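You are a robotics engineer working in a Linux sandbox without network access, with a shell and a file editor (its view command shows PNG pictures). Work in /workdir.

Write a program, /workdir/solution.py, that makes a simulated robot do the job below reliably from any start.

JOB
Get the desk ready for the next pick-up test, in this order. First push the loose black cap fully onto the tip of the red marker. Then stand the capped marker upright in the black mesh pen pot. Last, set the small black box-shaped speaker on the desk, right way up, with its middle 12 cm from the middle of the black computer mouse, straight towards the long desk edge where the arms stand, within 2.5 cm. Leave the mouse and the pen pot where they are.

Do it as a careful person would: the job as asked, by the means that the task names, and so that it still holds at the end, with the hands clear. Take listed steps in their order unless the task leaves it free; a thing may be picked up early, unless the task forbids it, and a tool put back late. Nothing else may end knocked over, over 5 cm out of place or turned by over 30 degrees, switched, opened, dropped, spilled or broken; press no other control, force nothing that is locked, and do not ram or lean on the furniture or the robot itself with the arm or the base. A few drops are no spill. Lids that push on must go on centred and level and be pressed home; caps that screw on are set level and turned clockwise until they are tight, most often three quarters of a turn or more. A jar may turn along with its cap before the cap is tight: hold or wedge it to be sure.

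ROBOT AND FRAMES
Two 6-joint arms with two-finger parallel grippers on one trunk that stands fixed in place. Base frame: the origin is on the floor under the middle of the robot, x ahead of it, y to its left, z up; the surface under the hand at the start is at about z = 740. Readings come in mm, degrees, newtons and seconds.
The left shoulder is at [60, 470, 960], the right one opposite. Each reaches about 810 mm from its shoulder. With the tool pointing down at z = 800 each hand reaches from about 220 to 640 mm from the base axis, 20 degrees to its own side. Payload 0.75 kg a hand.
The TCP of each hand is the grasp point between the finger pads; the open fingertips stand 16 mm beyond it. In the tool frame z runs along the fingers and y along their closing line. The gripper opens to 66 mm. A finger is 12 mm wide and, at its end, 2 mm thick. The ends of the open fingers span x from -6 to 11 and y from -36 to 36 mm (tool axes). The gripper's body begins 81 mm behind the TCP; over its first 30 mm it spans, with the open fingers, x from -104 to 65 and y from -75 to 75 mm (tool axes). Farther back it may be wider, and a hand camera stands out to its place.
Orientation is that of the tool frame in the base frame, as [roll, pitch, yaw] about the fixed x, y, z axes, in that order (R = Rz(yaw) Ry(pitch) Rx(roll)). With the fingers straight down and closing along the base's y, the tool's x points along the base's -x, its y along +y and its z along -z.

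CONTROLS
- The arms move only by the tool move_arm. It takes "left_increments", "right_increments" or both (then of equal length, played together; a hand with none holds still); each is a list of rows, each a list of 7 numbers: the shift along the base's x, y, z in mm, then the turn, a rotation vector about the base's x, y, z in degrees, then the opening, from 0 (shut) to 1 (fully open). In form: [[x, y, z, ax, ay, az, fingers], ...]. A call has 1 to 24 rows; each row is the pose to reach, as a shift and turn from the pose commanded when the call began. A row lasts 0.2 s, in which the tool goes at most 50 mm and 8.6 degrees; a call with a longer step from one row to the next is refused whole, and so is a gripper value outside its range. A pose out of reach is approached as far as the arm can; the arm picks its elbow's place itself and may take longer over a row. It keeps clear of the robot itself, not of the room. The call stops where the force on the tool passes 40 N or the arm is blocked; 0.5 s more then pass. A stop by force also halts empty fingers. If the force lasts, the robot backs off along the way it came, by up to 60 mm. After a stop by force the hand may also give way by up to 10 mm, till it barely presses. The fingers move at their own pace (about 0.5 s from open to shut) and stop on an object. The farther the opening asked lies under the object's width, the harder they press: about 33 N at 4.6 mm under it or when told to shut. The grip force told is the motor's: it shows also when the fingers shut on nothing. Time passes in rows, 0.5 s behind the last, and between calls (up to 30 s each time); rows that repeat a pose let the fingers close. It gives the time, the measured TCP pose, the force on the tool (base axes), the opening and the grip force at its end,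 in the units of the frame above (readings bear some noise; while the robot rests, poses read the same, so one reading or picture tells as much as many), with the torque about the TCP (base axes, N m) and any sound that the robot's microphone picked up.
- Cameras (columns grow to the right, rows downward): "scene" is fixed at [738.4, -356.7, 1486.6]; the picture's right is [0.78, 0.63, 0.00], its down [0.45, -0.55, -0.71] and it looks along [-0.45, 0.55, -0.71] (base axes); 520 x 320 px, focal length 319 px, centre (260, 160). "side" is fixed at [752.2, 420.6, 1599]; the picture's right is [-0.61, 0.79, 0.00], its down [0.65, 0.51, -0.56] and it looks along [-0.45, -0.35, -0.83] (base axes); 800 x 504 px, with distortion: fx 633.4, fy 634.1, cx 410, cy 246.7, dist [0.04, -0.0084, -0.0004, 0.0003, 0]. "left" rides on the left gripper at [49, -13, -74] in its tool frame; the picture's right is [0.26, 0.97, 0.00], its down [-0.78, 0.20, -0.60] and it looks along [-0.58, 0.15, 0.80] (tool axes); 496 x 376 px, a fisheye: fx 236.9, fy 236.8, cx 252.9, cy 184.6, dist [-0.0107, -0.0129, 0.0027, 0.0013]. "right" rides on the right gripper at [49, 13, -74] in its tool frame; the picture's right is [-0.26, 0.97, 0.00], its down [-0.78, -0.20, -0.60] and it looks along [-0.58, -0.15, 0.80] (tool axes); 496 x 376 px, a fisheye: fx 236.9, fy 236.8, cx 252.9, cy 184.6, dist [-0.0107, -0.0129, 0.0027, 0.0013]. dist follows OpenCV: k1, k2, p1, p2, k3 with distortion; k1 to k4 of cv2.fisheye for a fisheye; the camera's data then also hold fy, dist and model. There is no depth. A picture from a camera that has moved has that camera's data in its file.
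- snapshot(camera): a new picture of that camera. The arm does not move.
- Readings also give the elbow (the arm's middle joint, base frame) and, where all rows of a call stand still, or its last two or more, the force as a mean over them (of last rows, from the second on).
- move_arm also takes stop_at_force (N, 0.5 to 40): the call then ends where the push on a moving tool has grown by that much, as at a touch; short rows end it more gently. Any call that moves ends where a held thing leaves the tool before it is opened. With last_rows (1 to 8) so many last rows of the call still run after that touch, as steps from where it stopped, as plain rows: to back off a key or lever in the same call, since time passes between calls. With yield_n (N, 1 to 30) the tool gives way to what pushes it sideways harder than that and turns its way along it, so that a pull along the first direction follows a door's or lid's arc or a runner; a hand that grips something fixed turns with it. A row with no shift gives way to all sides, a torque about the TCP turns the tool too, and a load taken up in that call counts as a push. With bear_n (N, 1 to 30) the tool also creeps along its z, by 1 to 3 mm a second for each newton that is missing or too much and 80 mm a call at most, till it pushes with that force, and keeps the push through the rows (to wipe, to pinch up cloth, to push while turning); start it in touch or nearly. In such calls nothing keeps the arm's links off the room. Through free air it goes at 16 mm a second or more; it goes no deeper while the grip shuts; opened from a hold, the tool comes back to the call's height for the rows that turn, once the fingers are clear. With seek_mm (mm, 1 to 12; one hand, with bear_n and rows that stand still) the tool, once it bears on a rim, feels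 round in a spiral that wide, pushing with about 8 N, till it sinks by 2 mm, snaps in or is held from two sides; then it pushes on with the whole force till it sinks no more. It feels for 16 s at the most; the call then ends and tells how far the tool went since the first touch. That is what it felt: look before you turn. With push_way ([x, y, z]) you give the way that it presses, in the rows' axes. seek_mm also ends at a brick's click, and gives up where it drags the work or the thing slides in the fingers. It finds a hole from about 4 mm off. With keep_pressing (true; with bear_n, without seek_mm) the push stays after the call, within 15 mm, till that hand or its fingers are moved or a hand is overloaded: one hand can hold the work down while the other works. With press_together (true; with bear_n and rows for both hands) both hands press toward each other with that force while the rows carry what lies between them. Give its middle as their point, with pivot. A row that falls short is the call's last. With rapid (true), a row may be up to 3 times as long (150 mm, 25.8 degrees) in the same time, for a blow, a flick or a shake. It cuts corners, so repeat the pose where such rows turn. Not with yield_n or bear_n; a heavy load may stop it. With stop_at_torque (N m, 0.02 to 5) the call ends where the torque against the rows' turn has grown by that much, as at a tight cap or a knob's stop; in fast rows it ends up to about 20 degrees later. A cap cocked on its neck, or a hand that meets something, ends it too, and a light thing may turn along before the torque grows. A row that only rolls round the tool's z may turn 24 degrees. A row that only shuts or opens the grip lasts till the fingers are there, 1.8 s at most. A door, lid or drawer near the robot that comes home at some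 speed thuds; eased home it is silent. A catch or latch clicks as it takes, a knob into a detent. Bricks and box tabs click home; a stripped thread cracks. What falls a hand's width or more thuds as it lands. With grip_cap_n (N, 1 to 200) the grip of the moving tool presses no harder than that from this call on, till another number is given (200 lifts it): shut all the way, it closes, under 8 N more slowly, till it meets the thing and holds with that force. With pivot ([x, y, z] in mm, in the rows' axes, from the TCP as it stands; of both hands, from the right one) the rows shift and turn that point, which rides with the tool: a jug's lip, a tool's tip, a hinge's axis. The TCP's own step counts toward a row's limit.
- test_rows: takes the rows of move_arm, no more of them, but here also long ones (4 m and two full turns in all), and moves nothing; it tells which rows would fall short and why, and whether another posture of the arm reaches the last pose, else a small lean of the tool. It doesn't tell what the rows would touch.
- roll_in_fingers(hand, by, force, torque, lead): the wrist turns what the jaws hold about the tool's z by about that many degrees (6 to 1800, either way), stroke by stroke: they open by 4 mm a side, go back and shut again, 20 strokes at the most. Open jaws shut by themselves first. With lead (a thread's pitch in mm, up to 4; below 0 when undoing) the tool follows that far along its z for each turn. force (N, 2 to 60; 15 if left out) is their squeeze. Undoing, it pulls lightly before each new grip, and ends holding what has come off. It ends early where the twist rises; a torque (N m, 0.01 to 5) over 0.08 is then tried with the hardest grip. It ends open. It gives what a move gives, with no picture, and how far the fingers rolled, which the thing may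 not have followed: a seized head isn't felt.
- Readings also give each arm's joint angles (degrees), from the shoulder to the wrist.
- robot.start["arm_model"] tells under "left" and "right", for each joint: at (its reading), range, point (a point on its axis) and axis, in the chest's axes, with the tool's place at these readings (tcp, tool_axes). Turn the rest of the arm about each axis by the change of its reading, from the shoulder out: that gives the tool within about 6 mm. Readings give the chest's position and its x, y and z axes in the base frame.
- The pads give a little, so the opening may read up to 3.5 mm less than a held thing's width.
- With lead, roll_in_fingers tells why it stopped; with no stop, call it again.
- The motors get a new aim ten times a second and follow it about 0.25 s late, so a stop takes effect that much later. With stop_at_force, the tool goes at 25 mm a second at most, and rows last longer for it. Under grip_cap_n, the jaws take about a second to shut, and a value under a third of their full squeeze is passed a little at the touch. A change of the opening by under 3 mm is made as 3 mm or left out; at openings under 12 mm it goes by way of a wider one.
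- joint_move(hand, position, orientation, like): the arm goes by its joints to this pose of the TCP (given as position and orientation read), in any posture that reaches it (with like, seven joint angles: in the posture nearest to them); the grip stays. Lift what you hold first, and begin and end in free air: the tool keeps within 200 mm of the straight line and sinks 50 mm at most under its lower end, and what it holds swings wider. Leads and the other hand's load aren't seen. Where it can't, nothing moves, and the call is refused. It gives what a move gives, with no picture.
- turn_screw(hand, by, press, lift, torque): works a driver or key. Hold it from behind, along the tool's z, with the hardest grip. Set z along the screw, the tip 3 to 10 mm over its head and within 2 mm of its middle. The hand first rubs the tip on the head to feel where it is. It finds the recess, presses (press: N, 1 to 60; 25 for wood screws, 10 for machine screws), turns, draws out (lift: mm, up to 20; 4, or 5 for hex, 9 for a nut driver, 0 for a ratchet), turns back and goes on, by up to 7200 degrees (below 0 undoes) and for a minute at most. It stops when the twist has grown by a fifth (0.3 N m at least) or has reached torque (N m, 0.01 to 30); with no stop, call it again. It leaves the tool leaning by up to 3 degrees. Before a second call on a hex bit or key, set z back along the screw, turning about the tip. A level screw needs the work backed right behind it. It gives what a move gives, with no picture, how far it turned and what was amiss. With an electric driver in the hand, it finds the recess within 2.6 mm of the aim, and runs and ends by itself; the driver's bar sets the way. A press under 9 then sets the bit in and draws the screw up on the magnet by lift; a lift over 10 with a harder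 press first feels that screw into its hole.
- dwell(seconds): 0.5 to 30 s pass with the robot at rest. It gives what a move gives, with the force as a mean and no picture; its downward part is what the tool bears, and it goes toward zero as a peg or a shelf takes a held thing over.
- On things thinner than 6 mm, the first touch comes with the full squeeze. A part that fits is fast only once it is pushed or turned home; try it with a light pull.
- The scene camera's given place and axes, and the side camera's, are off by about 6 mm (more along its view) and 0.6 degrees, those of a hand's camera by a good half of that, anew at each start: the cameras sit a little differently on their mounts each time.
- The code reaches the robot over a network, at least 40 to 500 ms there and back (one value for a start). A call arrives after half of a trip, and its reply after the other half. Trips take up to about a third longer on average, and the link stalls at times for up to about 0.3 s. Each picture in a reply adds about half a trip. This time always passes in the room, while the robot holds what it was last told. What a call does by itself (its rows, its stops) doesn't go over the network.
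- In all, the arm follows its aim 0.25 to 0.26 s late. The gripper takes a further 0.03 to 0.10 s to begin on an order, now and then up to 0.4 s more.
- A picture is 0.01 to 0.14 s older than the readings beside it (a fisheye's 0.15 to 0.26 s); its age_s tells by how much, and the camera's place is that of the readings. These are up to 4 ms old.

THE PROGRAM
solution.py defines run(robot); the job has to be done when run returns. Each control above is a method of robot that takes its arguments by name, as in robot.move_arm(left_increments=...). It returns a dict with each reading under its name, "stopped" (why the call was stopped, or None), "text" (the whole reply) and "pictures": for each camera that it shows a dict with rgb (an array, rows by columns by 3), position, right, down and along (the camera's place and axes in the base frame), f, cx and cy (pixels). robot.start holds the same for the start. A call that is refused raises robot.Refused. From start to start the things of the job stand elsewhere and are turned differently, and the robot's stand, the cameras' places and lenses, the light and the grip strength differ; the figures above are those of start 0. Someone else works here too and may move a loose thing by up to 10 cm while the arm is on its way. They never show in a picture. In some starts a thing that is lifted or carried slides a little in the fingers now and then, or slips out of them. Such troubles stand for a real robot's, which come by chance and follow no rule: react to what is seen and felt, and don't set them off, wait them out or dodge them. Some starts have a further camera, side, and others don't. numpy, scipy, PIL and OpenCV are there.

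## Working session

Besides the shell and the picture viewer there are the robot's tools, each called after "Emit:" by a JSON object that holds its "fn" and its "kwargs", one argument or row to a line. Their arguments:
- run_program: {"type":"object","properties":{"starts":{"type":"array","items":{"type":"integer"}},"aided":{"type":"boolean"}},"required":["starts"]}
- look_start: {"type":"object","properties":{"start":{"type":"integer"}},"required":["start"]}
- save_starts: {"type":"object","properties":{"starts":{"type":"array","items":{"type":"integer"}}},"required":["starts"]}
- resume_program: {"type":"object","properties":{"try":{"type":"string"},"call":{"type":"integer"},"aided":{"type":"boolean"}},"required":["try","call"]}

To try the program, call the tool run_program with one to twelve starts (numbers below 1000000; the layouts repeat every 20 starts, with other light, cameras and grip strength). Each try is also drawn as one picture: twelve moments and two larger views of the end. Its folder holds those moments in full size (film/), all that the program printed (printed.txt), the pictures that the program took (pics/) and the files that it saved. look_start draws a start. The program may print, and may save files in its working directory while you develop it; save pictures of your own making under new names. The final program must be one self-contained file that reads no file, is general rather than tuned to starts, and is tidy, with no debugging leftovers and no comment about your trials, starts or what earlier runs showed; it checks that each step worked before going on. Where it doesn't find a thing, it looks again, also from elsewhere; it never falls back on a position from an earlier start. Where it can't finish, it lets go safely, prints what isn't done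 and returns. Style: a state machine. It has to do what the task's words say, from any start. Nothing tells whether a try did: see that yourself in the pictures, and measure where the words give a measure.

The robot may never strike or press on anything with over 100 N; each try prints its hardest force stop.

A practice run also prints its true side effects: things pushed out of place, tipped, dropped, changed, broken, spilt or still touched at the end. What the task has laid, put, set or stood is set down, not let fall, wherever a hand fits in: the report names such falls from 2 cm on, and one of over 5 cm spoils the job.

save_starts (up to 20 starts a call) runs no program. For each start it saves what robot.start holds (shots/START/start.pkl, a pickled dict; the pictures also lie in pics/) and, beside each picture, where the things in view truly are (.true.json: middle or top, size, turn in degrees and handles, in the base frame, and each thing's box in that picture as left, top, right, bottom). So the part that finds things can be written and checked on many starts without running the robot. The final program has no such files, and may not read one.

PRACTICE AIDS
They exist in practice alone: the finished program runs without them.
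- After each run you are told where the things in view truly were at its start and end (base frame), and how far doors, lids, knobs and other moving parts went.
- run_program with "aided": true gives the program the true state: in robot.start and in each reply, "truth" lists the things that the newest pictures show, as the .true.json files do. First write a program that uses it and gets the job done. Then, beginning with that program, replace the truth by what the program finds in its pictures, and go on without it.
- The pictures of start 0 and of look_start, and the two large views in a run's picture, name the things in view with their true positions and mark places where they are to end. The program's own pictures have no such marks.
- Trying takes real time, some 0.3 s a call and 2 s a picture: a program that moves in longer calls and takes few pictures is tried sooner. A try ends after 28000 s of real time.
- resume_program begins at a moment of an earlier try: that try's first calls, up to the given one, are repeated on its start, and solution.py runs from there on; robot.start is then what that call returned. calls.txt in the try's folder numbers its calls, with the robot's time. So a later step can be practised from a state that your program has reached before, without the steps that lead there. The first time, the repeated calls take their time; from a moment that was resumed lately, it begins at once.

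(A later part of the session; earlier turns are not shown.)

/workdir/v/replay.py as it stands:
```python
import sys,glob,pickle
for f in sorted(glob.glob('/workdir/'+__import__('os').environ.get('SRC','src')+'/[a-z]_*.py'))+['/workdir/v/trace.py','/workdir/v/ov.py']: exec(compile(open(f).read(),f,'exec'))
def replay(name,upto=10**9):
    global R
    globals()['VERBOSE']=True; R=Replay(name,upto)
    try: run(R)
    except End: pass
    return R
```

```bash
cd /workdir && cat src/h_job.py
```

```text
# ---------------------------------------------------------------- the job

SPEAKER_OFFSET = np.array([-120.0, 0])      # from the mouse, towards the desk's edge at the robot
LOOKOUTS = [(480, 110), (600, 40), (400, 20), (560, 220)]
FARTHEST_MOVE = 140     # of a thing that someone else shifts
MOST_TROUBLES, MOST_PICKS = 14, 24


@dataclass
class Route:
    """How a thing gets into a hand: `arm` takes it, and sets it down for the `takers` if there are any."""
    cost: float
    name: str
    arm: Arm
    grips: Grips
    takers: list = None


class Job:
    """The state machine: each state is a method that gives the next one, or None at the end."""

    def __init__(self, robot):
        self.robot = robot
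        self.body = Body(robot)
        self.arms = self.body.arms
        self.eyes = Eyes(self.body)
        self.random = np.random.default_rng(0)
        self.things, self.picks = {}, []
        self.lost = set()       # the names of things that have been moved, it is not yet known where to
        self.misses = []        # the arms and grips with which a pick has failed
        self.troubles = Counter()   # by the state in which they came
        self.looked = 0         # the number of moves made when the desk was last seen
        self.join = None        # while the cap is being put on
        self.relay = None       # an arm that is to set its load down, and the arms that are to take it
        self.deliveries = 0     # how often the speaker has been set down before the mouse
        self.capped = self.stood = self.placed = False

    def run(self):
        state = self.begin
        while state:
            try:
                state = state()
            except (Trouble, self.robot.Refused) as trouble:
                print(f'{state.__name__}: {trouble}')
                self.troubles[state.__name__] += 1
                hopeful = sum(self.troubles.values()) < MOST_TROUBLES and len(self.picks) < MOST_PICKS
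                state = self.recover if hopeful else self.give_up
        steps = {'capping the marker': self.capped, 'standing the marker in the pot': self.stood,
                 'setting the speaker down before the mouse': self.placed}
        undone = [step for step, done in steps.items() if not done]
        print('Not done: ' + '; '.join(undone) if undone else 'The desk is ready.')

    # ---- states

    def begin(self):
        pictures = self.robot.start['pictures']
        for arm in self.arms:
            self.eyes.calibrate(arm, pictures[arm.name])
        self.things = self.eyes.survey(self.on_desk(), pictures)
        return self.survey if self.needed() - set(self.things) else self.choose

    def survey(self):
        """Look at the whole desk, from other places too if need be, and judge what is done."""
        found, doubtful = {}, {}
        for lookout in LOOKOUTS:
            for arm in sorted(self.arms, key=lambda a: not a.held):
                self.withdraw(arm, lookout if lookout[1] > 100 or arm.side > 0 else (lookout[0], 250))
            for name, thing in self.eyes.survey(self.on_desk()).items():
                if thing.score > 0.55 or (name in self.things and norm(thing.xy - self.things[name].xy) < FARTHEST_MOVE):
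                    found[name] = self.note(thing)
                else:
                    doubtful[name] = best_first([thing, doubtful.get(name, thing)])[0]
            self.looked = self.body.moves
            if self.capped and not self.holder('marker') and 'pot' in found:
                lying = 'marker' in found and found['marker'].score > 0.7
                self.stood = self.eyes.red_in(found['pot']) and (self.stood or not lying)
            if self.stood:
                self.things.pop('marker', None)
            if self.needed() <= set(found):
                break
        hidden = set(self.things) - self.lost if any(arm.held for arm in self.arms) else set()  # by a waiting hand
        for name in sorted(self.needed() - set(found) - hidden):
            if name not in doubtful:
                raise Trouble(f'the {name} is not in sight')
            self.note(doubtful[name])
        self.placed = self.stood and self.speaker_in_place()
        return self.choose

    def choose(self):
        if self.relay:
            return self.pass_on
        if not self.capped:
            return self.cap_marker if self.holder('marker') and self.holder('cap') else self.fetch_parts
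        if not self.stood:
            return self.stand_marker if self.holder('marker') else self.fetch_marker
        if not self.placed:
            if self.holder('speaker'):
                return self.place_speaker
            return self.fetch_speaker if self.things['speaker'].shape is SPEAKER else self.turn_speaker
        return None

    def fetch_parts(self):
        """Take the next step towards having the marker in one hand and the cap in the other."""
        plans = []
        for holder, capper in (self.arms, self.arms[::-1]):
            if self.holder('marker') in (None, holder) and self.holder('cap') in (None, capper):
                plans.append([self.route(name, [arm], sequel) for name, arm, sequel in (
                    ('marker', holder, lambda arm, held: 0),
                    ('cap', capper, lambda arm, held: self.standing(arm, with_cap_on(held)).cost)) if not arm.held])
        routes = min(plans, key=lambda plan: sum(route.cost for route in plan))
        return self.take(min(routes, key=lambda route: not route.takers))

    def fetch_marker(self):
        return self.take(self.route('marker', self.arms, lambda arm, held: self.standing(arm, held).cost))

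    def fetch_speaker(self):
        return self.take(self.route('speaker', self.arms, lambda arm, held: self.delivery(arm, held).cost))

    def turn_speaker(self):
        """Give a speaker that has fallen over a quarter turn towards upright."""
        route = self.route('speaker', self.arms, lambda arm, held: self.relaying(arm, tipped_up(held), self.arms).cost)
        self.take(route)
        if not route.takers:
            route.arm.held = tipped_up(route.arm.held)
            self.relay = route.arm, self.arms
        return self.choose

    def pass_on(self):
        """Set a thing on bare desk, where it can be taken with a better grip."""
        arm, takers = self.relay
        self.put_aside(arm, takers)
        self.relay = None
        return self.survey

    def cap_marker(self):
        body, holder, capper = self.body, self.holder('marker'), self.holder('cap')
        for arm in self.arms:
            self.eyes.check_hold(arm)
            if not arm.held.fit_for_capping():
                self.relay = arm, [arm]
                return self.choose
        holding, _, capping, waiting = plan_meeting(holder, capper, self.others(), self.eyes, self.random)
        if not np.isfinite(holding.cost):
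            raise Trouble('the hands cannot meet')
        self.travel(capper, waiting.position, waiting.axes)
        self.travel(holder, holding.position, holding.axes)
        self.glance()
        body.settle(holder, holding.position, holding.axes, within=4)
        self.join = Join(body, self.eyes, holder, capper)
        body.reach(capper, capping.position, capping.axes, within=4)
        self.join.slide_on(self.random)
        self.join.press()
        capper.held = with_cap_on(Held(CAP, *self.join.in_fingers(1, self.join.values)))
        self.capped, self.join = True, None
        body.open(holder, 40)
        body.glide(holder, holder.position - 55 * holder.axes[:, 2], holder.axes)
        self.eyes.check_hold(capper)
        return self.choose

    def stand_marker(self):
        body, arm = self.body, self.holder('marker')
        self.withdraw(body.other(arm))
        pose = self.standing(arm, arm.held)
        if not np.isfinite(pose.cost):
            self.relay = arm, [body.other(arm)]
            return self.choose
        outward, failures = unit(pose.axes[:, 2] * [1, 1, 0]), self.troubles['stand_marker']
        behind = 125 * Z - 120 * outward + 40 * (-1) ** failures * np.cross(Z, outward)
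        nod = max(np.degrees(np.arccos(-pose.axes[2, 2])) - 35, 0)     # brings the pot into the hand camera's view
        self.travel(arm, pose.position + behind, pose.axes @ about(Y, nod))
        self.eyes.check_hold(arm)
        pot = self.look_closely(arm, 'pot', 9, needed=failures < 3)
        pose = self.feasible(self.standing(arm, arm.held, pose.axes), 'pot')
        foot = pose.position + pose.axes @ (arm.held.origin - MARKER_LENGTH * arm.held.axes[:, 0])
        for height in (118, 50):
            body.reach(arm, pose.position + np.append(pot.xy - foot[:2], height), arm.as_read(pose.axes), within=3)
        self.look_closely(arm, 'pot', 6, needed=False)
        pose = self.feasible(self.standing(arm, arm.held, pose.axes), 'pot')
        body.reach(arm, pose.position + 14 * Z, arm.as_read(pose.axes), within=3)
        self.let_go(arm, pose, 40)
        self.stood = True
        return self.survey

    def place_speaker(self):
        arm = self.holder('speaker')
        pose = self.delivery(arm, arm.held)
        if not np.isfinite(pose.cost):
            self.relay = arm, [self.body.other(arm)]
            return self.choose
        self.deliveries += 1
        self.set_down(arm, pose)
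        return self.survey

    def recover(self):
        """Get the hands into free air."""
        for arm in self.arms:
            self.rise(arm)
        return self.survey

    def give_up(self):
        """Set down what the hands hold, as low as can be, and take them away."""
        for arm in self.arms:
            for step in (self.rise, self.put_aside, self.withdraw):
                try:
                    step(arm)
                except (Trouble, self.robot.Refused) as trouble:
                    print(f'give_up: {trouble}')

    # ---- what is where

    def holder(self, name):
        return next((arm for arm in self.arms if arm.held and arm.held.shape.name == name), None)

    def on_desk(self):
        """The shapes that may be on the desk now."""
        parts = [CAPPED] if self.capped else [MARKER, CAP] + [FALLEN_CAP] * bool(self.troubles or 'cap' in self.picks)
        speaker = [SPEAKER] + [ON_SIDE, ON_END] * ('speaker' in self.picks)
        return [shape for shape in [MOUSE, POT] + speaker + parts if not self.holder(shape.name)]

    def needed(self):
        return {shape.name for shape in self.on_desk()} - ({'marker'} if self.stood else set())

    def note(self, thing):
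        """Take over a sighting; a thing that is still where it was keeps the way that it faces."""
        known = self.things.get(thing.shape.name)
        if known and known.near(thing, 30, 30):
            thing.heading = known.heading + wrap(thing.heading - known.heading, thing.shape.period or 360)
        self.things[thing.shape.name] = thing
        self.lost.discard(thing.shape.name)
        return thing

    def speaker_in_place(self):
        speaker, goal = self.things.get('speaker'), self.things['mouse'].xy + SPEAKER_OFFSET
        return bool(speaker) and speaker.shape is SPEAKER and norm(speaker.xy - goal) < min(10 + 2 * self.deliveries, 20)

    def others(self, *names):
        """The things on the desk, but for the named ones; a lost one fills all the room where it may be."""
        things = dict(self.things)
        if self.stood:
            things['pot'] = replace(things['pot'], shape=FULL_POT)
        for name in self.lost:
            things[name] = replace(things[name], shape=things[name].shape.widened(100))
        return [thing for name, thing in things.items() if name not in names]

    def glance(self):
        """Make sure that nobody has moved a thing while the hands were on their way."""
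        if self.looked == self.body.moves:
            return
        self.looked = self.body.moves
        found, moved = self.eyes.survey([thing.shape for thing in self.things.values()]), []
        for name, known in list(self.things.items()):
            distance = norm(found[name].xy - known.xy) if name in found else np.inf
            if 28 < distance < FARTHEST_MOVE:
                moved.append(name)
                self.note(found[name])
            elif distance > 28 and name in {'pot', 'mouse'} - self.lost and self.eyes.gone(known):
                moved.append(name)
                self.lost.add(name)
        if moved:
            raise Trouble('moved meanwhile: ' + ', '.join(moved))

    def look_closely(self, arm, name, within, needed=True):
        """See where a thing is from a hand; the others are taken to be as far from where they were seen."""
        self.glance()
        thing = self.eyes.close_look(arm, self.things[name], within)
        if thing is None and needed:
            raise Trouble(f'the {name} is not where it was')
        thing = thing or self.things[name]
        shift = np.append(np.clip(thing.xy - self.things[name].xy, -15, 15), 0)
        self.things = {key: replace(other, base=other.base + shift) for key, other in self.things.items()}
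        self.things[name] = thing
        return thing

    # ---- plans

    @staticmethod
    def feasible(pose, goal):
        if not np.isfinite(pose.cost):
            raise Trouble(f'the hand cannot get at the {goal}')
        return pose

    def standing(self, arm, held, like=None):
        return plan_standing(arm, held, self.things['pot'], self.others('pot', 'marker', 'cap'), like)

    def delivery(self, arm, held):
        return plan_delivery(arm, held, self.things['mouse'].xy + SPEAKER_OFFSET, self.others('speaker'))

    def relaying(self, arm, held, takers):
        return plan_relay(arm, held, takers, self.others(held.shape.name), self.eyes)

    def route(self, name, arms, sequel):
        """The cheapest way to get a thing into one of some hands, counting the cost of what follows."""
        thing, others = self.things[name], self.others(name)
        routes, sequels = [], {}
        for arm in arms:
            for grips in grip_sets(thing.shape):
                pose = plan_grasp(arm, thing, grips, others)
                following = sequel(arm, pose.held)
                sequels[arm] = min(following, sequels.get(arm, np.inf))
                routes.append(Route(pose.cost + following, name, arm, grips))
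        least = min(sequels.values())
        for arm in self.arms:
            cost = plan_grasp(arm, thing, any_grips(thing.shape), others).cost + 6 * bool(arm.held)
            routes.append(Route(cost + least + 7 + 4 * self.picks.count(name), name, arm, any_grips(thing.shape),
                                [taker for taker in arms if sequels[taker] < least + 2]))
        return min(routes, key=lambda route: route.cost + 4 * self.misses.count((route.arm, route.grips)))

    # ---- moves

    def travel(self, arm, position, axes):
        self.glance()
        self.body.travel(arm, position, axes, self.others())

    def take(self, route):
        arm = self.feasible(route, route.name).arm
        if len(self.picks) >= MOST_PICKS:
            raise Trouble('too many attempts')
        self.put_aside(arm)
        self.withdraw(self.body.other(arm))
        self.misses.append((arm, route.grips))
        self.pick(arm, route.name, route.grips)
        self.misses.pop()
        self.relay = route.takers and (arm, route.takers)
        return self.choose

    def pick(self, arm, name, grips):
        """Close in on a thing, looking at it twice on the way, and lift it."""
        body = self.body
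        pose = self.feasible(plan_grasp(arm, self.things[name], grips, self.others(name)), name)
        arm.grip = grips.opening / FULL_OPENING
        self.travel(arm, pose.back(100), arm.as_read(pose.axes))
        for within, distance in zip((9, 6), (55, 22) if name == 'speaker' else (38, 12)):
            thing = self.look_closely(arm, name, within)
            pose = self.feasible(plan_grasp(arm, thing, grips, self.others(name), pose.axes), name)
            body.reach(arm, pose.back(distance), arm.as_read(pose.axes), within=1 + distance / 12)
        axes = arm.as_read(pose.axes)
        if grips.clear > 8:
            body.reach(arm, pose.position, axes, step=8)
        else:
            body.reach(arm, pose.position + (11 if name == 'speaker' else 6) * Z, axes, step=8)
            if name != 'speaker':
                body.open(arm, 19)
            height = body.touch_down(arm, pose.position - grips.clear * Z, axes)
            body.glide(arm, np.append(pose.position[:2], height + grips.clear + 1), axes)
        body.shut(arm)
        self.picks.append(name)
        width = thing.shape.size[int(abs(pose.held.axes[1, 1]) > 0.5)]
        if not width - 5 < arm.opening < width + 2.5:
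            body.open(arm, grips.opening)
            raise Trouble(f'the fingers have not closed properly on the {name}')
        arm.held = pose.held
        del self.things[name]
        body.glide(arm, arm.position + 25 * Z, arm.axes, step=12)

    def put_aside(self, arm, takers=None):
        """Set what a hand holds on bare desk."""
        if arm.held:
            self.withdraw(self.body.other(arm))
            pose = self.feasible(self.relaying(arm, arm.held, takers or [arm]), 'bare desk')
            self.set_down(arm, pose)

    def set_down(self, arm, pose):
        """Carry a thing to where it would lie in a pose of the tool, however it sits in the fingers by then."""
        shape = pose.held.shape
        axes, origin = pose.axes @ pose.held.axes, pose.position + pose.axes @ pose.held.origin
        self.travel(arm, pose.position + 30 * Z, arm.as_read(pose.axes))
        self.glance()
        self.eyes.check_hold(arm)
        pose = self.feasible(plan_levelling(arm, axes, origin, self.others()), 'desk')
        self.body.reach(arm, pose.position + 16 * Z, arm.as_read(pose.axes), within=2, step=12)
        self.let_go(arm, pose, GRIPS[shape].opening)
        rest = axes @ shape.axes.T
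        self.things[shape.name] = Thing(shape, origin - rest @ shape.origin, np.degrees(np.arctan2(rest[1, 0], rest[0, 0])))

    def let_go(self, arm, pose, opening):
        """Lower a held thing till it is borne, open the fingers and draw the hand back."""
        body, axes = self.body, arm.as_read(pose.axes)
        position = np.append(pose.position[:2], body.touch_down(arm, pose.position, axes))
        body.glide(arm, position, axes, free=False)
        if pose.held.shape.name == 'speaker':
            self.work_loose(arm, position, axes)
        body.open(arm, opening)
        body.glide(arm, arm.position - 55 * arm.axes[:, 2] + 5 * Z, arm.axes, step=15)

    def work_loose(self, arm, position, axes):
        """Part the fingers a little, and rock the speaker on the desk for as long as its frame hangs on one."""
        body, held, across = self.body, arm.held, axes[:, 1]
        foot, along = position + axes @ held.origin, np.cross(across, Z)
        rocks = turn([22 * across, -12 * along, 20 * Z, -22 * across, 12 * along, -20 * Z, 12 * across, -12 * across])
        positions, tools = foot + apply(rocks, position - foot), rocks @ axes
        body.open(arm, arm.opening + 13)
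        joints = arm.solve(positions, tools)
        free = np.isfinite(arm.strain(joints)) & (gap_to_room(arm.spheres(joints), self.others()) > -2)
        for rocked, tool in [*zip(positions[free], tools[free]), (position, axes)] * 5:
            body.reach(arm, position + 16 * Z, axes, within=3, step=8)
            if self.eyes.left_behind(arm, held, arm.position[2] - position[2]):
                return
            for stage in ((position - 3 * Z, axes), (rocked - 10 * Z, tool), (position, axes)):
                body.glide(arm, *stage, step=8, free=False)

    def rise(self, arm):
        """Lift a hand till it and its load are clear of the other's, of the desk and of the things on it."""
        join, self.join = self.join, None
        if join:
            join.draw_apart()
        centres, radii = arm.spheres()
        for lift in range(0, 150, 10):
            spheres = centres + lift * Z, radii
            if min(gap_to_room(spheres, self.others()), (spheres[0][:, 2] - radii).min() - DESK) > 20:
                break
        if lift:
            self.body.glide(arm, arm.position + lift * Z, arm.axes, step=15)

    def withdraw(self, arm, lookout=(480, 330)):
        """Take a hand out of the other's way: up to a lookout, or with its load low over bare desk."""
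        pose = plan_waiting(arm, lookout[0] - 190, self.others(), self.eyes) if arm.held else Pose()
        position, axes = (pose.position + 25 * Z, pose.axes) if np.isfinite(pose.cost) else arm.lookout(*lookout)
        if norm(position - arm.position) > 30:
            arm.grip = 0 if arm.held else 1
            self.travel(arm, position, axes)


def run(robot):
    Job(robot).run()
```

```bash
cd /workdir && cat v/raw.py; cat v/trace.py; ls runs | tail -15; tail -30 runs/042_start68/trace.txt
```

```text
# raw.py RUN FROM TO: readings and commanded pose per call, without replay
exec(open('v/replay.py').read())
L=pickle.load(open(glob.glob(f'runs/{sys.argv[1]}*')[0]+'/log.pkl','rb')); a,b=map(int,sys.argv[2:4])
arms=[Arm(h,L[0][2]) for h in('left','right')]; cmd={m:(m.position,m.axes) for m in arms}
for i,(n,k,r) in enumerate(L[:b+1]):
    if n!='move_arm': continue
    for m in arms:
        m.read(r); rows=k.get(m.name+'_increments')
        if rows:
            x=np.array(rows[-1]); cmd[m]=cmd[m][0]+x[:3],turn(x[3:6])@cmd[m][1]
            note=[str(v)[-60:] for q,v in r.items() if 'reach' in q or 'leant' in q]+['STOP']*bool(r['stopped'])
            if note: cmd[m]=m.position,m.axes
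            if i>=a: _print(i,m.name[0],len(rows),m.position,'q',m.joints,'lag',m.solve(*cmd[m])-m.joints,'F',m.force,m.opening,*note)


# ================= dev harness
import pickle, time, traceback
np.set_printoptions(precision=1, suppress=True, linewidth=200)
TN={'marker':'red marker','cap':'red marker cap','mouse':'computer mouse','speaker':'small speaker','pot':'pen pot'}
def pack(r):
    r=dict(r)
    if r.get('pictures'): r['pictures']={k:{**p,'rgb':None} for k,p in r['pictures'].items()}
    r.pop('text',0)
    return r
class Proxy:
    def __init__(s,r): s.r=r; s.start=r.start; s.Refused=r.Refused; s.log=[('start',{},pack(r.start))]; s.T={}; s.last=r.start; s.note(r.start)
    def note(s,r):
        for t in r.get('truth') or []: s.T[t['name']]=t
    def call(s,n,k):
        r=getattr(s.r,n)(**k); s.log.append((n,k,pack(r))); s.note(r)
        if n!='snapshot':
            s.last=r
            if r.get('heard'): say('   heard',r['heard'])
            if r.get('stopped'): say('   STOPPED',r['stopped'])
        return r
    def move_arm(s,**k): return s.call('move_arm',k)
    def snapshot(s,**k): return s.call('snapshot',k)
P=None
LINES=[]
def say(*a):
    line=f'[{len(P.log)-1} {P.last["t"]:.0f}s] '+' '.join(map(str,a)); LINES.append(line)
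    if VERBOSE and not QUIET: _print(line)
_print=print; VERBOSE=False
def print(*a,**k):
    if P: LINES.append('!! '+' '.join(map(str,a)))
    _print(*a,**k)
def vs(th):
    t=P.T.get(TN[th.shape.name]); s=f'{th.shape.name[:3]} {th.base[:2].round()} h{th.heading:.0f} s{th.score:.2f}'
    return s+(f' e{(th.xy-t["centre"][:2]).round()}' if t else '')
def hook(cls,name,after=None,before=None):
    f=getattr(cls,name)
    def g(self,*a,**k):
        if before: before(self,*a,**k)
        r=f(self,*a,**k)
        if after: after(self,r,*a,**k)
        return r
    g.__name__=name; setattr(cls,name,g)
def rel():
    m,c=P.T.get('red marker'),P.T.get('red marker cap')
    return f'true d {norm(np.array(m["centre"])-c["centre"])-88:.0f}' if m and c else ''
for n in 'survey turn_speaker pass_on cap_marker stand_marker place_speaker recover give_up'.split(): hook(Job,n,before=lambda s,n=n:say('==',n))
hook(Job,'take',before=lambda s,r:say('== take',r.name,r.arm.name,f'{r.cost:.1f}',r.grips.pitches,[t.name for t in r.takers or []]))
def vs2(th):
    t=P.T.get(TN[th.shape.name]); return f'{th.shape.name[:3]} {th.score:.2f} e{norm(th.xy-t["centre"][:2]):.0f}' if t else vs(th)
hook(Eyes,'survey',lambda s,r,*a:say('   seen',' | '.join((vs if len(P.log)<2 else vs2)(t) for t in r.values())))
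hook(Eyes,'close_look',lambda s,r,*a,**k:say('   close',vs(r)+f' z{r.base[2]-DESK:.0f} skew {r.skew}' if r else None))
hook(Eyes,'in_fingers',lambda s,r,a,h,g:say('   in_fingers',[(round(float(x),2),v) for x,v in r]))
def sname(s): return [k for k,v in globals().items() if v is s and k.isupper()][0]
def _facing(s,r,t):
    T=P.T.get(TN[t.shape.name],{})
    if r.shape is not SPEAKER or T.get('tilt'): say('   facing',sname(r.shape),round(r.heading),'true',T.get('yaw'),T.get('tilt'))
hook(Eyes,'facing',_facing)
hook(Eyes,'red_in',lambda s,r,*a:say('   red_in',r))
hook(Body,'touch_down',lambda s,r,a,p,x:say(f'   touch {r-p[2]:.1f}',P.last[a.name+'_wrist_force']))
hook(Body,'shut',lambda s,r,a,*f:say('   shut',a.name,a.opening,P.last[a.name+'_grip_force']))
hook(Join,'look',lambda s,r,*a,**k:say('   look',' '.join(f'{x:.2f}' for x in r),'off',s.offset(),f't{norm(s.tilt()):.1f}',rel(),'dp',s.values[10:13],'sk',s.values[13:]))
hook(Join,'squeeze',lambda s,r,j,f:say('   squeeze',f,np.array(s.offset()),[round(float(norm(np.array(P.last[a.name+'_wrist_force']))),0) for a in s.hands]))
hook(Join,'stroke',lambda s,r,g,*a:say('   stroke',g[-1],s.offset(),P.last[s.hands[1].name+'_wrist_force']))
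import glob
class End(BaseException): pass
class Replay:
    replay=1
    class Refused(Exception): pass
    def __init__(s,name,upto=10**9):
        d=glob.glob(f'/workdir/runs/{name}*')[0]; s.files={c:sorted(glob.glob(f'{d}/pics/*_{c}.png'),key=lambda f:int(f.split('/')[-1].split('_')[0])) for c in('left','right','scene','side')}
        s.log=pickle.load(open(d+'/log.pkl','rb')); s.start=s.unpack(s.log[0][2]); s.i=0; s.upto=upto; s.rgb={}
    def unpack(s,r):
        r=dict(r)
        if r.get('pictures'): r['pictures']={k:{**p,'rgb':cv2.imread(s.files[k].pop(0))[...,::-1].copy()} for k,p in r['pictures'].items()}
        return r
    def next(s,n):
        s.i+=1
        if s.i>=len(s.log) or s.i>s.upto: raise End
        if s.log[s.i][0]!=n: print('DIVERGED at',s.i); raise End
        r=s.unpack(s.log[s.i][2])
        for k,p in (r.get('pictures') or {}).items(): s.rgb[k]=p['rgb']
        return r
    def move_arm(s,**k): return s.next('move_arm')
    def snapshot(s,**k): return s.next('snapshot')
class Resumed:
    def __init__(s,robot,name,n): s.robot=robot; s.old=Replay(name); s.n=n; s.start=s.old.start; s.Refused=robot.Refused
    def call(s,n,k):
        global QUIET
        QUIET=s.old.i<s.n-1
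        return s.old.next(n) if s.old.i<s.n else getattr(s.robot,n)(**k)
    def move_arm(s,**k): return s.call('move_arm',k)
    def snapshot(s,**k): return s.call('snapshot',k)
RESUME=None; QUIET=False
def run(robot):
    global P,JOB
    if RESUME:
        key=lambda r:np.r_[r['left_position'],r['right_position']]
        robot=Resumed(robot,*(RESUME if isinstance(RESUME,tuple) else min(RESUME,key=lambda e:norm(key(Replay(e[0]).log[e[1]][2])-key(robot.start)))))
    P=Proxy(robot)
    try:
        JOB=Job(P); JOB.run(); print(len(P.log),'calls, picks',JOB.picks,'pecks',sum('stroke -19' in l for l in LINES))
    except Exception: print(traceback.format_exc()[-420:] if "done" not in traceback.format_exc()[-9:] else "done")
    finally:
        if type(robot).__name__!='Replay': pickle.dump(P.log,open('log.pkl','wb')); open('trace.txt','w').write('\n'.join(LINES)+'\n')
041_start63
041_start64
041_start65
042_start52
042_start60
042_start62
042_start63
042_start66
042_start67
042_start68
042_start69
042_start70
042_start71
042_start73
042_start74
[130 220s]    close pot [341. 252.] h0 s0.61 e[8. 8.] z-0 skew [ 5.2 -2.1 -1. ]
[138 232s]    seen mou 1.64 e6 | pot 0.60 e6 | spe 1.58 e7
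[138 232s]    close pot [338. 248.] h0 s0.52 e[5. 4.] z6 skew [ 5.3 -1.  -1.6]
[144 245s]    touch -2.9 [1.5, 2.5, 13.9]
[147 249s] == survey
[151 249s]    seen mou 1.50 e4 | pot 0.51 e3 | spe 1.56 e4
[156 260s]    seen mou 1.26 e5 | pot 1.09 e4 | spe 1.49 e5
[161 270s]    seen mou 1.25 e3 | pot 1.11 e4 | spe 1.85 e4 | mar 0.40 e39
[161 270s]    red_in True
[161 270s] == take speaker left 4.2 (-43,) []
[166 279s]    seen mou 0.83 e3 | pot 1.09 e2 | spe 1.45 e3
[171 289s]    seen mou 0.83 e5 | spe 1.60 e7 | pot 0.30 e6
[171 289s]    close spe [606. 151.] h115 s0.91 e[6. 0.] z1 skew [ 3.   0.3 -2.8]
[176 296s]    seen mou 0.82 e4 | pot 0.33 e2 | spe 1.18 e4
[176 296s]    close spe [606. 153.] h115 s0.81 e[6. 2.] z2 skew [ 2.4  0.1 -3. ]
[182 310s]    touch 3.1 [4.9, 2.5, 10.1]
[184 313s]    shut left 33.1 29.0
[185 315s] == place_speaker
[189 315s]    seen mou 0.80 e7 | pot 0.31 e7
[196 332s]    seen mou 1.34 e2 | pot 0.61 e5
[197 332s]    in_fingers [(0.63, array([-2.4, -0.6, -1.4,  1.4, -0.4])), (0.79, array([ -6. ,  -0.5,  -8.4, -12.9,  -0.5]))]
[203 345s]    touch 15.8 [-7.9, 11.5, 9.6]
[207 349s]    in_fingers [(0.09, array([-1.2, -2.6,  2. , -3.3,  0.7])), (0.14, array([  6.8,  -3.7, -16.7,   0.2,   0.2]))]
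[209 352s] == survey
[213 352s]    seen mou 1.39 e9 | pot 0.62 e12 | spe 1.53 e10
[218 362s]    seen mou 1.16 e6 | pot 1.08 e4 | spe 0.98 e6
[223 370s]    seen mou 1.67 e6 | pot 1.07 e5 | spe 1.50 e6 | mar 0.40 e42
[223 370s]    red_in True
!! The desk is ready.
!! 224 calls, picks ['marker', 'cap', 'speaker'] pecks 1
```

```bash
cd /workdir && SRC=src_042 python3 v/raw.py 042_start68 195 210; grep -h "touch" runs/04[12]*/trace.txt | awk '{print $4}' | sort -n | tr '\n' ' '
```

```text
198 l 10 [ 382.5 -137.4  780.6] q [ -66.8   58.3   69.5  107.5   17.5 -120.5] lag [-0.3  0.4 -1.5 -3.9  1.   3.8] F [4.3, -5.2, 0.7] 33.1
199 l 2 [ 377.9 -135.   774.1] q [ -67.    58.3   69.9  103.3   16.9 -116.5] lag [-0.3 -1.6 -1.3 -4.1  0.6  4. ] F [5.8, -12.7, -11.7] 33.1
200 l 2 [ 377.2 -135.3  776.9] q [ -67.    57.8   70.1  102.5   16.6 -115.3] lag [-0.3 -1.8 -1.3 -3.4  0.8  2.9] F [6.7, -13.5, -14.4] 33.1
201 l 2 [ 378.2 -135.9  780.6] q [ -67.3   57.7   70.3  105.3   17.9 -118.9] lag [-0.3 -1.7 -1.5 -3.7  0.9  3.7] F [8.3, -16.4, -13.4] 33.1
202 l 2 [ 379.2 -136.7  781.3] q [ -67.    57.7   70.   105.    17.1 -118.4] lag [-0.   0.7 -2.5 -4.7  0.4  4.8] F [-6.8, 12.2, 9.2] 33.1
203 l 3 [ 380.1 -137.2  779.9] q [ -66.9   58.1   69.7  105.9   17.2 -119.2] lag [-0.1  0.9 -2.4 -4.2  0.4  4.3] F [-7.9, 11.5, 9.6] 33.1
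204 l 2 [ 379.  -136.1  779.9] q [ -67.    57.7   69.8  102.5   16.8 -115.3] lag [-0.4 -1.9 -1.2 -3.2  0.6  2.8] F [6.6, -12.4, -13.3] 33.1
205 l 2 [ 378.8 -136.1  780.4] q [ -67.    57.7   69.8  101.9   16.8 -115. ] lag [-0.3 -1.8 -1.2 -2.6  0.6  2.5] F [5.8, -10.2, -11.2] 46.4
206 l 3 [ 379.1 -137.7  796.4] q [ -67.    55.8   70.1   97.2   16.4 -109.9] lag [-0.3 -2.1 -0.7 -2.3  0.7  2. ] F [5.9, -13.5, -13.1] 46.4
208 l 2 [ 377.8 -137.9  796.9] q [ -67.    55.6   70.4   98.1   16.1 -111. ] lag [-0.3 -1.9 -1.  -3.2  1.   3.1] F [6.6, -11.7, -11.8] 65.9
209 l 5 [ 347.7 -104.4  835.2] q [ -68.7   44.    86.1  110.2   18.6 -124.6] lag [-0.4 -1.8 -0.6 -2.2  1.1  1.8] F [7.4, -15.0, -9.6] 65.9
-6.7 -5.5 -4.9 -4.8 -4.8 -4.1 -3.6 -3.5 -3.3 -3.2 -3.2 -3.1 -2.9 -2.8 -2.6 -2.4 -2.4 -2.4 -2.3 -2.2 -2.2 -2.2 -2.0 -2.0 -1.9 -1.9 -1.5 -1.5 -1.3 -1.3 -1.2 -1.0 -1.0 -0.9 -0.9 -0.9 -0.9 -0.8 -0.7 -0.7 -0.7 -0.6 -0.6 -0.6 -0.6 -0.5 -0.1 -0.1 -0.1 -0.1 0.1 0.1 0.2 0.4 0.4 0.6 0.6 0.6 0.8 0.9 0.9 1.0 1.1 1.1 1.1 1.2 1.3 1.5 1.5 1.8 1.8 1.8 1.9 2.0 2.2 2.3 2.3 2.3 2.3 2.5 2.5 2.6 2.8 2.9 2.9 2.9 3.0 3.1 3.1 3.2 3.2 3.4 3.4 3.5 3.5 3.7 3.9 3.9 4.0 4.0 4.0 4.2 4.2 4.2 4.3 4.3 4.4 4.6 4.6 4.6 4.9 5.0 5.1 5.1 5.7 6.3 6.6 7.3 7.5 15.8 
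```

```bash
cd /workdir && cat src/e_eyes.py src/g_join.py
```

```text
# ---------------------------------------------------------------- looking

class Eyes:
    """Finds things with all cameras, and keeps a map of where the desk is bare."""
    CELL = 10
    CELLS = grid(np.arange(150, 900, CELL), np.arange(-700, 800, CELL), [DESK]).reshape(75, 150, 3)

    def __init__(self, body):
        self.body = body
        self.hands = {arm.name: arm for arm in body.arms}
        self.cameras = [name for name in ('scene', 'side', 'left', 'right') if name in body.robot.start['pictures']]
        self.errors = {name: np.zeros(6) for name in self.cameras if name not in self.hands}
        self.bare = np.zeros(self.CELLS.shape[:2], bool)
        self.free = np.zeros(self.bare.shape)
        self.views, self.found, self.light = {}, {}, None       # of the last survey

    def calibrate(self, arm, picture):
        """Find where the hand's camera truly sits, from its view of the open fingers."""
        sight = Sight(View(picture, *arm.carried(*arm.camera)), finger_outline,
                      lambda v: (np.broadcast_to(arm.axes, v.shape + (3,)), arm.position - v @ arm.axes.T))
        doubt = np.zeros(3), 12 * np.eye(3)
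        mount, _ = fit([sight], *doubt, search([sight], *doubt), (3, 2, 1, 1))
        if sight.score(mount) > 0.3:
            arm.camera = arm.camera[0], arm.camera[1] + mount

    def view(self, camera, picture=None, loaded=True, masked=None):
        """A camera's view, with the arms masked out, and what they hold too if `loaded`."""
        picture = picture or self.body.robot.snapshot(camera=camera)['pictures'][camera]
        own = self.hands.get(camera)
        if own:
            view = View(picture, *own.carried(*own.camera), own.position, own.skew, 3.0)
        else:
            axes, eye = camera_pose(picture)
            view = View(picture, axes, eye + self.errors[camera][:3], skew=self.errors[camera][3:])
        for arm in masked or self.body.arms:
            centres, radii = arm.spheres(loaded=loaded)
            view.hide(centres, radii + (0.5 if arm is own else 8))
        return view

    @staticmethod
    def sightings(view, shapes, area=WORK_AREA):
        """All places where the shapes fit one view, but for those on a thing found before."""
        taken = np.zeros_like(view.open)
        found = []
        for name in dict.fromkeys(shape.name for shape in shapes):
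            seen = []
            for thing in best_first(thing for shape in shapes if shape.name == name
                                    for thing in find(view, shape, area) if thing.score > shape.least):
                pixels = view.project(placed(view, thing.shape.outline, *view.unskew(*thing.pose(), thing.skew))[0])
                if view.read(taken, (pixels + pixels.mean(0)) / 2).mean() < 0.6 or thing.shape.colour == RED:
                    seen.append((thing, pixels))
            if seen:
                cv2.fillConvexPoly(taken, cv2.convexHull(seen[0][1].round().astype(np.int32)), 1)
            found += [thing for thing, _ in seen]
        return found

    def survey(self, shapes, pictures=None):
        """The things that the cameras agree on, by name, each with the sum of its sightings' scores."""
        views = self.views = {camera: self.view(camera, pictures and pictures[camera]) for camera in self.cameras}
        found = {camera: self.sightings(view, shapes) for camera, view in views.items()}
        groups = {}
        for camera, things in found.items():
            for thing in things:
                group = {other: next((t for t in found[other] if t.near(thing, 45 + 10 * views[other].doubt, 25)), None)
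                         for other in found}
                group = {other: t for other, t in {**group, camera: thing}.items() if t}
                score = sum(t.score - 0.6 * t.shape.least for t in group.values())
                if score > groups.get(thing.shape.name, (0.4 * thing.shape.least + 0.17,))[0]:
                    groups[thing.shape.name] = score, group
        self.found = self.adjust(views, groups) if groups else {}
        self.map_desk()
        return {name: thing if thing.shape.front is None else self.facing(thing) for name, thing in self.found.items()}

    def facing(self, thing):
        """The speaker or a fallen cap, turned to face the way that its shiny cone or its red end is seen to."""
        shape, votes = thing.shape, 0
        patch = grid(*[np.linspace(-0.27, 0.27, 9)] * 3) * (1 - abs(shape.front))
        for view in self.views.values():
            seen = refine(view, thing, 8)
            axes, base = view.unskew(about(Z, seen.heading), seen.base, seen.skew)
            for way in (1, -1):
                points = base + ((patch + (way * shape.front + Z) / 2) * shape.size) @ axes.T
                pixels = view.project(points)
                if (seen.score > 0.5 and way * unit(view.eye - points[0]) @ axes @ shape.front > 0.3
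                        and view.read(view.open, pixels).min() > 0.9):
                    mark = (view.read(view.maps[RED], pixels).mean() / 0.15 if shape is FALLEN_CAP
                            else view.read(view.light, pixels).std() / 0.065)
                    votes += way * min(mark - 1, 1)
        if votes >= 0:
            return thing
        opposite = {SPEAKER: OVERTURNED, OVERTURNED: SPEAKER}.get(shape, shape)
        return replace(thing, shape=opposite, heading=thing.heading + 180)

    def adjust(self, views, groups):
        """Place the things, and correct the cameras, so that all lines of sight meet."""
        cameras = list(views)
        middles = np.array([[0, 0, min(next(iter(group.values())).shape.size[2] / 2, 30)]
                            for _, group in groups.values()])
        rays = [(row, cameras.index(camera), views[camera].unskew(np.eye(3), thing.base + middles[row], thing.skew)[1])
                for row, (_, group) in enumerate(groups.values()) for camera, thing in group.items()]
        doubts = np.array([[6.0] * 3 + [3.0] * 3 if camera in self.hands else [7.0] * 3 + [0.55] * 3
                           for camera in cameras])
        known = np.array([self.errors.get(camera, np.zeros(6)) for camera in cameras])

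        def split(values):
            return values[:doubts.size].reshape(-1, 6), np.insert(values[doubts.size:].reshape(-1, 2), 2, DESK, axis=1)

        def residuals(values):
            errors, bases = split(values)
            misses = []
            for row, index, seen in rays:
                view = views[cameras[index]]
                point = view.unskew(np.eye(3), bases[row] + middles[row] - errors[index, :3],
                                    view.skew + errors[index, 3:])[1]
                miss = np.cross(unit(seen - view.eye), point - view.eye) / 1.5
                misses.append(miss / (1 + dot(miss, miss) / 9) ** 0.35)
            return np.append((known + errors) / doubts, misses)

        first = [np.median([thing.xy for thing in group.values()], axis=0) for _, group in groups.values()]
        errors, bases = split(least_squares(residuals, np.append(0 * doubts, first), max_nfev=40).x)
        for camera, error in zip(cameras, errors):
            if camera in self.errors and len(groups) > 2:
                self.errors[camera] = self.errors[camera] + error
        things = {}
        for base, (name, (score, group)) in zip(bases, groups.items()):
            camera = max(group, key=lambda c: group[c].score + (c in self.errors))
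            heading = group[camera].heading + (views[camera].skew + errors[cameras.index(camera), 3:]
                                               - group[camera].skew)[2]
            things[name] = Thing(group[camera].shape, base, heading, score)
        return things

    def map_desk(self):
        """Note for each cell of the desk how far the nearest dark or unseen one is; small things do not count."""
        seen, self.light = np.zeros((2, *self.bare.shape), bool)
        for view in self.views.values():
            if not view.fisheye:
                pixels = view.project(view.unskew(np.eye(3), self.CELLS, view.skew)[1])
                dark = cv2.dilate(view.maps[BLACK], np.ones((3, 3))) >= 0.45
                seen |= view.read(view.open, pixels) > 0.9
                self.light |= view.read(view.open * ~dark, pixels) > 0.9
        self.bare = self.light | (self.bare & ~seen)
        for name in {'marker', 'cap', 'speaker'} & set(self.found):
            self.bare |= self.found[name].distance(self.CELLS) < self.found[name].shape.size[2] + 10
        self.free = self.CELL * cv2.distanceTransform(np.uint8(np.pad(self.bare, 1)), cv2.DIST_L2, 3)[1:-1, 1:-1]

    def gone(self, thing):
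        """Whether the last survey has shown bare desk where a large dark thing was."""
        return self.light[norm(self.CELLS[..., :2] - thing.xy) < 22].mean() > 0.8

    def room_at(self, points):
        """How far the desk is bare around points."""
        return View.read(self.free, (points[..., 1::-1] - self.CELLS[0, 0, 1::-1]) / self.CELL)

    def red_in(self, pot):
        """Whether the last survey's pictures show red within the pot."""
        inside = pot.base + np.vstack([disc_z(0, POT_RADIUS), disc_z(POT_HEIGHT, POT_RADIUS)])
        areas = []
        for view in self.views.values():
            pixels = view.project(view.unskew(np.eye(3), inside, view.skew)[1])
            mask = cv2.fillConvexPoly(np.zeros_like(view.open), cv2.convexHull(pixels.round().astype(np.int32)), 1)
            areas.append((mask * view.maps[RED]).sum() * (norm(pot.base - view.eye) / view.focal[0]) ** 2)
        return max(areas) > 60

    def in_fingers(self, arm, held, guesses):
        """Score and values of a thing's fit between the fingers, for each guess of its drop and their doubt."""
        sight = Sight(self.view(arm.name, loaded=False), held.shape.outline, lambda v: arm.carried(*held.moved(v)))
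        priors = [(np.array([0, 0, -drop, 0, 0]), np.diag(doubt ** 2)) for drop, doubt in guesses]
        fits = [fit([sight], *prior, search([sight], *prior), (2.5, 2, 1.5, 1))[0] for prior in priors]
        return [(sight.score(values), values) for values in fits]

    def check_hold(self, arm):
        """See how a held thing sits in the fingers, where it may have slid."""
        firm, slid = self.in_fingers(arm, arm.held, [(0, Held.DOUBT), (0, Held.DOUBT * [2, 1.5, 3, 4, 2])])
        score, values = slid if slid[0] > firm[0] + 0.08 else firm
        if score > 0.25:
            arm.held = Held(arm.held.shape, *arm.held.moved(values))

    def left_behind(self, arm, held, rise):
        """Whether a thing has stayed on the desk, while the hand that let go of it has risen."""
        risen, stayed = self.in_fingers(arm, held, [(drop, np.array([4, 4, 1.2, 3, 3])) for drop in (0, rise)])
        return stayed[0] > risen[0]

    def close_look(self, arm, thing, within):
        """The thing as the hand's camera showed it in the last survey, from near by, or None."""
        seen, name = refine(self.views[arm.name], thing, within), thing.shape.name
        confirmed = name in self.found and self.found[name].near(seen, 25, 25)
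        if seen.score < (0.2 if name == 'pot' else 0.27 if confirmed else 0.5):
            return None
        arm.skew = seen.skew
        return seen


# ---------------------------------------------------------------- capping

class Join:
    """Guides the cap onto the marker, with each hand's camera watching both parts.

    It keeps 19 values with their covariance: how the marker and the cap sit in their fingers (5 each),
    how far the cap's hand is from where it is read (3), and how each hand is skewed (3 each).
    """
    DOUBT = np.r_[Held.DOUBT, Held.DOUBT, [7] * 3, [2.5] * 6]
    DRIFT = np.r_[[0.5, 0.05, 0.3, 0.4, 0.1] * 2, [0.7] * 3, [0.3] * 6]

    def __init__(self, body, eyes, holder, capper):
        self.body, self.eyes, self.hands = body, eyes, (holder, capper)
        self.values, self.spread = np.zeros(19), np.diag(self.DOUBT ** 2)
        body.rest()
        dark = eyes.view(holder.name).maps[BLACK]       # before the cap comes: what might be taken for it
        self.light_behind = cv2.dilate(dark, np.ones((5, 5))) < 0.5

    def hand(self, k, values):
        """True axes and position of the marker's hand (0) or the cap's (1)."""
        arm = self.hands[k]
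        return turn(values[..., 13 + 3 * k:16 + 3 * k]) @ arm.axes, arm.position + k * values[..., 10:13]

    def in_fingers(self, k, values):
        return self.hands[k].held.moved(values[..., 5 * k:5 * k + 5])

    def part(self, k, values):
        """True axes and origin of the marker (0) or the cap (1)."""
        (axes, position), (held_axes, origin) = self.hand(k, values), self.in_fingers(k, values)
        return axes @ held_axes, position + apply(axes, origin)

    def seen_from(self, k, values, axes, origin):
        """Where a true pose appears to be from one of the hands."""
        hand_axes, position = self.hand(k, values)
        return self.hands[k].carried(inverse(hand_axes) @ axes, apply(inverse(hand_axes), origin - position))

    def offset(self):
        """Where the mouth is from the tip, in the marker's axes."""
        axes, tip = self.part(0, self.values)
        return (self.part(1, self.values)[1] - tip) @ axes

    def tilt(self):
        """The turn that would set the cap along the marker."""
        return np.degrees(np.cross(self.part(0, self.values)[0][:, 0], self.part(1, self.values)[0][:, 0]))

    def sights(self):
        """The marker and the cap from their own hands, then from the other's."""
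        gap = self.offset()[0]

        def bare_marker(eye):
            shadow = 7 * max(eye[0] - gap, 0) / norm(eye[1:])
            return only(marker_outline(eye), lambda p: p[:, 0] < gap - shadow - 1.5)

        def bare_cap(eye):
            """Without the part of the mouth's rim that the marker's neck covers."""
            depth = 4 - gap if eye[0] > 0 else -1
            neck = np.interp(depth, [-1, 0, 20], [0, 2.5, 6])
            return only(cap_outline(eye), lambda p: (p[:, 0] < -0.5) | (abs(p @ unit(np.cross(X, eye))) >= neck))

        views = []
        for k, arm in enumerate(self.hands):
            other = self.hands[1 - k]
            centres, radii = other.spheres(loaded=False)
            axes, position = self.hand(1 - k, self.values)
            centres = position + (centres - other.position) @ other.axes @ axes.T
            views.append(self.eyes.view(arm.name, masked=[arm], loaded=False))
            views[k].hide(self.seen_from(k, self.values, axes, centres)[1], radii + 2)
        for_cap = copy(views[0])
        for_cap.open = for_cap.open * self.light_behind
        return [Sight(view, (bare_marker, bare_cap)[part],
                      lambda v, k=k, part=part: self.seen_from(k, v, *self.part(part, v)))
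                for view, k, part in ((views[0], 0, 0), (views[1], 1, 1), (views[1], 1, 0), (for_cap, 0, 1))]

    def look(self):
        """Update the values from a picture of each hand's camera; gives how well each sight fits."""
        self.body.rest()
        sights, reaches = self.sights(), (2.5, 2, 1.5, 1, 0.8)
        best = fit(sights, self.values, self.spread + np.diag(self.DRIFT ** 2), None, reaches)
        scores = np.array([sight.score(best[0], 1.2) for sight in sights])
        for widening in (1, 2.2):
            prior = fresh = self.values, np.diag((self.DOUBT * np.repeat([1, widening, 1], [10, 3, 6])) ** 2)
            for count in (2, 3, 4):
                first = search(sights[:count], fresh[0], fresh[1] + 0.05 * np.diag(self.DOUBT ** 2), 500)
                fresh = fit(sights[:count], *prior, first, reaches)
            fresh_scores = np.array([sight.score(fresh[0], 1.2) for sight in sights])
            if fresh_scores.sum() > scores.sum() + 0.12:
                best, scores = fresh, fresh_scores
            if scores[2] > 0.3:
                break
        self.values, self.spread = best
        return scores

    def aim(self, gap, shift=np.zeros(3)):
        """The pose, as read, in which the cap's hand holds the mouth on the marker's line at a gap."""
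        capper, twist = self.hands[1], turn(self.tilt())
        axes, tip = self.part(0, self.values)
        hand_axes, position = self.hand(1, self.values)
        goal = tip + axes @ (gap * X + shift) - twist @ (self.part(1, self.values)[1] - position)
        return capper.position + goal - position, capper.axes @ hand_axes.T @ twist @ hand_axes

    def move_to(self, gap, within):
        """Move the mouth to a gap and look; gives whether the pictures show the parts well enough for that gap."""
        self.body.reach(self.hands[1], *self.aim(gap), within, 8, self.in_fingers(1, self.values)[1])
        scores = self.look()
        return min(scores[:3]) > 0.22 and (gap > 0 or scores[3] > 0.1)

    def close_in(self, gap, miss, tilt):
        """Move the mouth to a gap, and correct it till the pictures show it that well in line."""
        for attempt in range(5):
            if not self.move_to(gap, max(0.5 * miss, 1.2)):
                raise Trouble('the hand cameras have lost sight of the cap or the marker')
            error = self.offset() - gap * X
            if abs(error[0]) < 3.5 and norm(error[1:]) < miss + 0.4 * attempt and norm(self.tilt()) < tilt + attempt:
                return
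        raise Trouble('the cap does not come into line with the marker')

    def squeeze(self, joints, force):
        """Tell both arms as far past these postures as makes them push the parts together with a force."""
        axes, tip = self.part(0, self.values)
        self.body.command({arm: np.linspace(arm.command, q + arm.sag + arm.lean_for(way * force * axes[:, 0], tip), 5)
                           [[1, 2, 3, 4, 4]] for arm, q, way in zip(self.hands, joints, (1, -1))})

    def stroke(self, gaps, shift=np.zeros(3)):
        """Move the cap along the marker's line, with shoulder and elbow at rest, which would stick and jerk."""
        capper, mouth = self.hands[1], self.in_fingers(1, self.values)[1]
        capper.slack[1:3] *= 0.3
        self.body.follow(capper, [capper.solve_lightly(*self.aim(gap, shift), mouth) for gap in gaps], free=False)

    def slide_on(self, random):
        """Bring the cap over the tip, and dab lightly here and there till it passes the step on the marker's neck."""
        if not any(self.move_to(gap, 3) for gap in (24, 12, 1)):
            raise Trouble('the hand cameras do not show both the cap and the marker')
        if norm(self.offset()[1:]) > 0.5 * self.offset()[0]:
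            self.close_in(18, 6, 6)
        for stage in ((11, 3, 4), (2, 1.8, 3)):
            self.close_in(*stage)
        for _ in range(5):
            self.close_in(-8, 1.8, 2.5)
            shift = np.zeros(3)
            for attempt in range(6):
                trial = np.append(0, random.normal(0, 0.4 if attempt else 0, 2))
                self.stroke((-7, -7, -7, -9, -11, -13, -15, -17, -19), shift + trial)
                if self.offset()[0] < -16.5:
                    self.stroke((-21, -24, -27), shift)
                    if self.offset()[0] < -21:
                        return
                if norm(self.tilt()) > 5 or norm(self.offset()[1:]) > 4:
                    break
                shift[1:] -= 0.3 * (self.offset() - trial)[1:]
            self.stroke((-12, -7, -7))
        raise Trouble('the cap catches on the marker')

    def press(self):
        """Push the cap home, harder and harder till it snaps on."""
        holder, capper = self.hands
        joints = holder.joints, capper.solve(*self.aim(-CAP_DEPTH))
        self.body.heard = ''
        for force in (5, 12, 18, 23, 27, 31, 35):
            self.squeeze(joints, force)
            if 'snap' in self.body.heard or self.offset()[0] < -3 - CAP_DEPTH or norm(self.offset()[1:]) > 6:
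                break
        joints = holder.joints, capper.joints
        self.squeeze(joints, 8)
        self.squeeze(joints, 0)
        self.spread = self.spread + np.diag((3 * self.DRIFT) ** 2)
        self.look()
        short = self.offset() + CAP_DEPTH * X
        if short[0] > (4 if 'snap' in self.body.heard else 0.5) or norm(short[1:]) > 4:
            raise Trouble('the cap has not gone home')

    def draw_apart(self):
        """Draw the cap straight off the tip."""
        if all(arm.held for arm in self.hands):
            self.body.glide(self.hands[1], self.hands[1].position + max(FIRST_GAP - self.offset()[0], 0)
                            * self.part(0, self.values)[0][:, 0], self.hands[1].axes, step=10)
```

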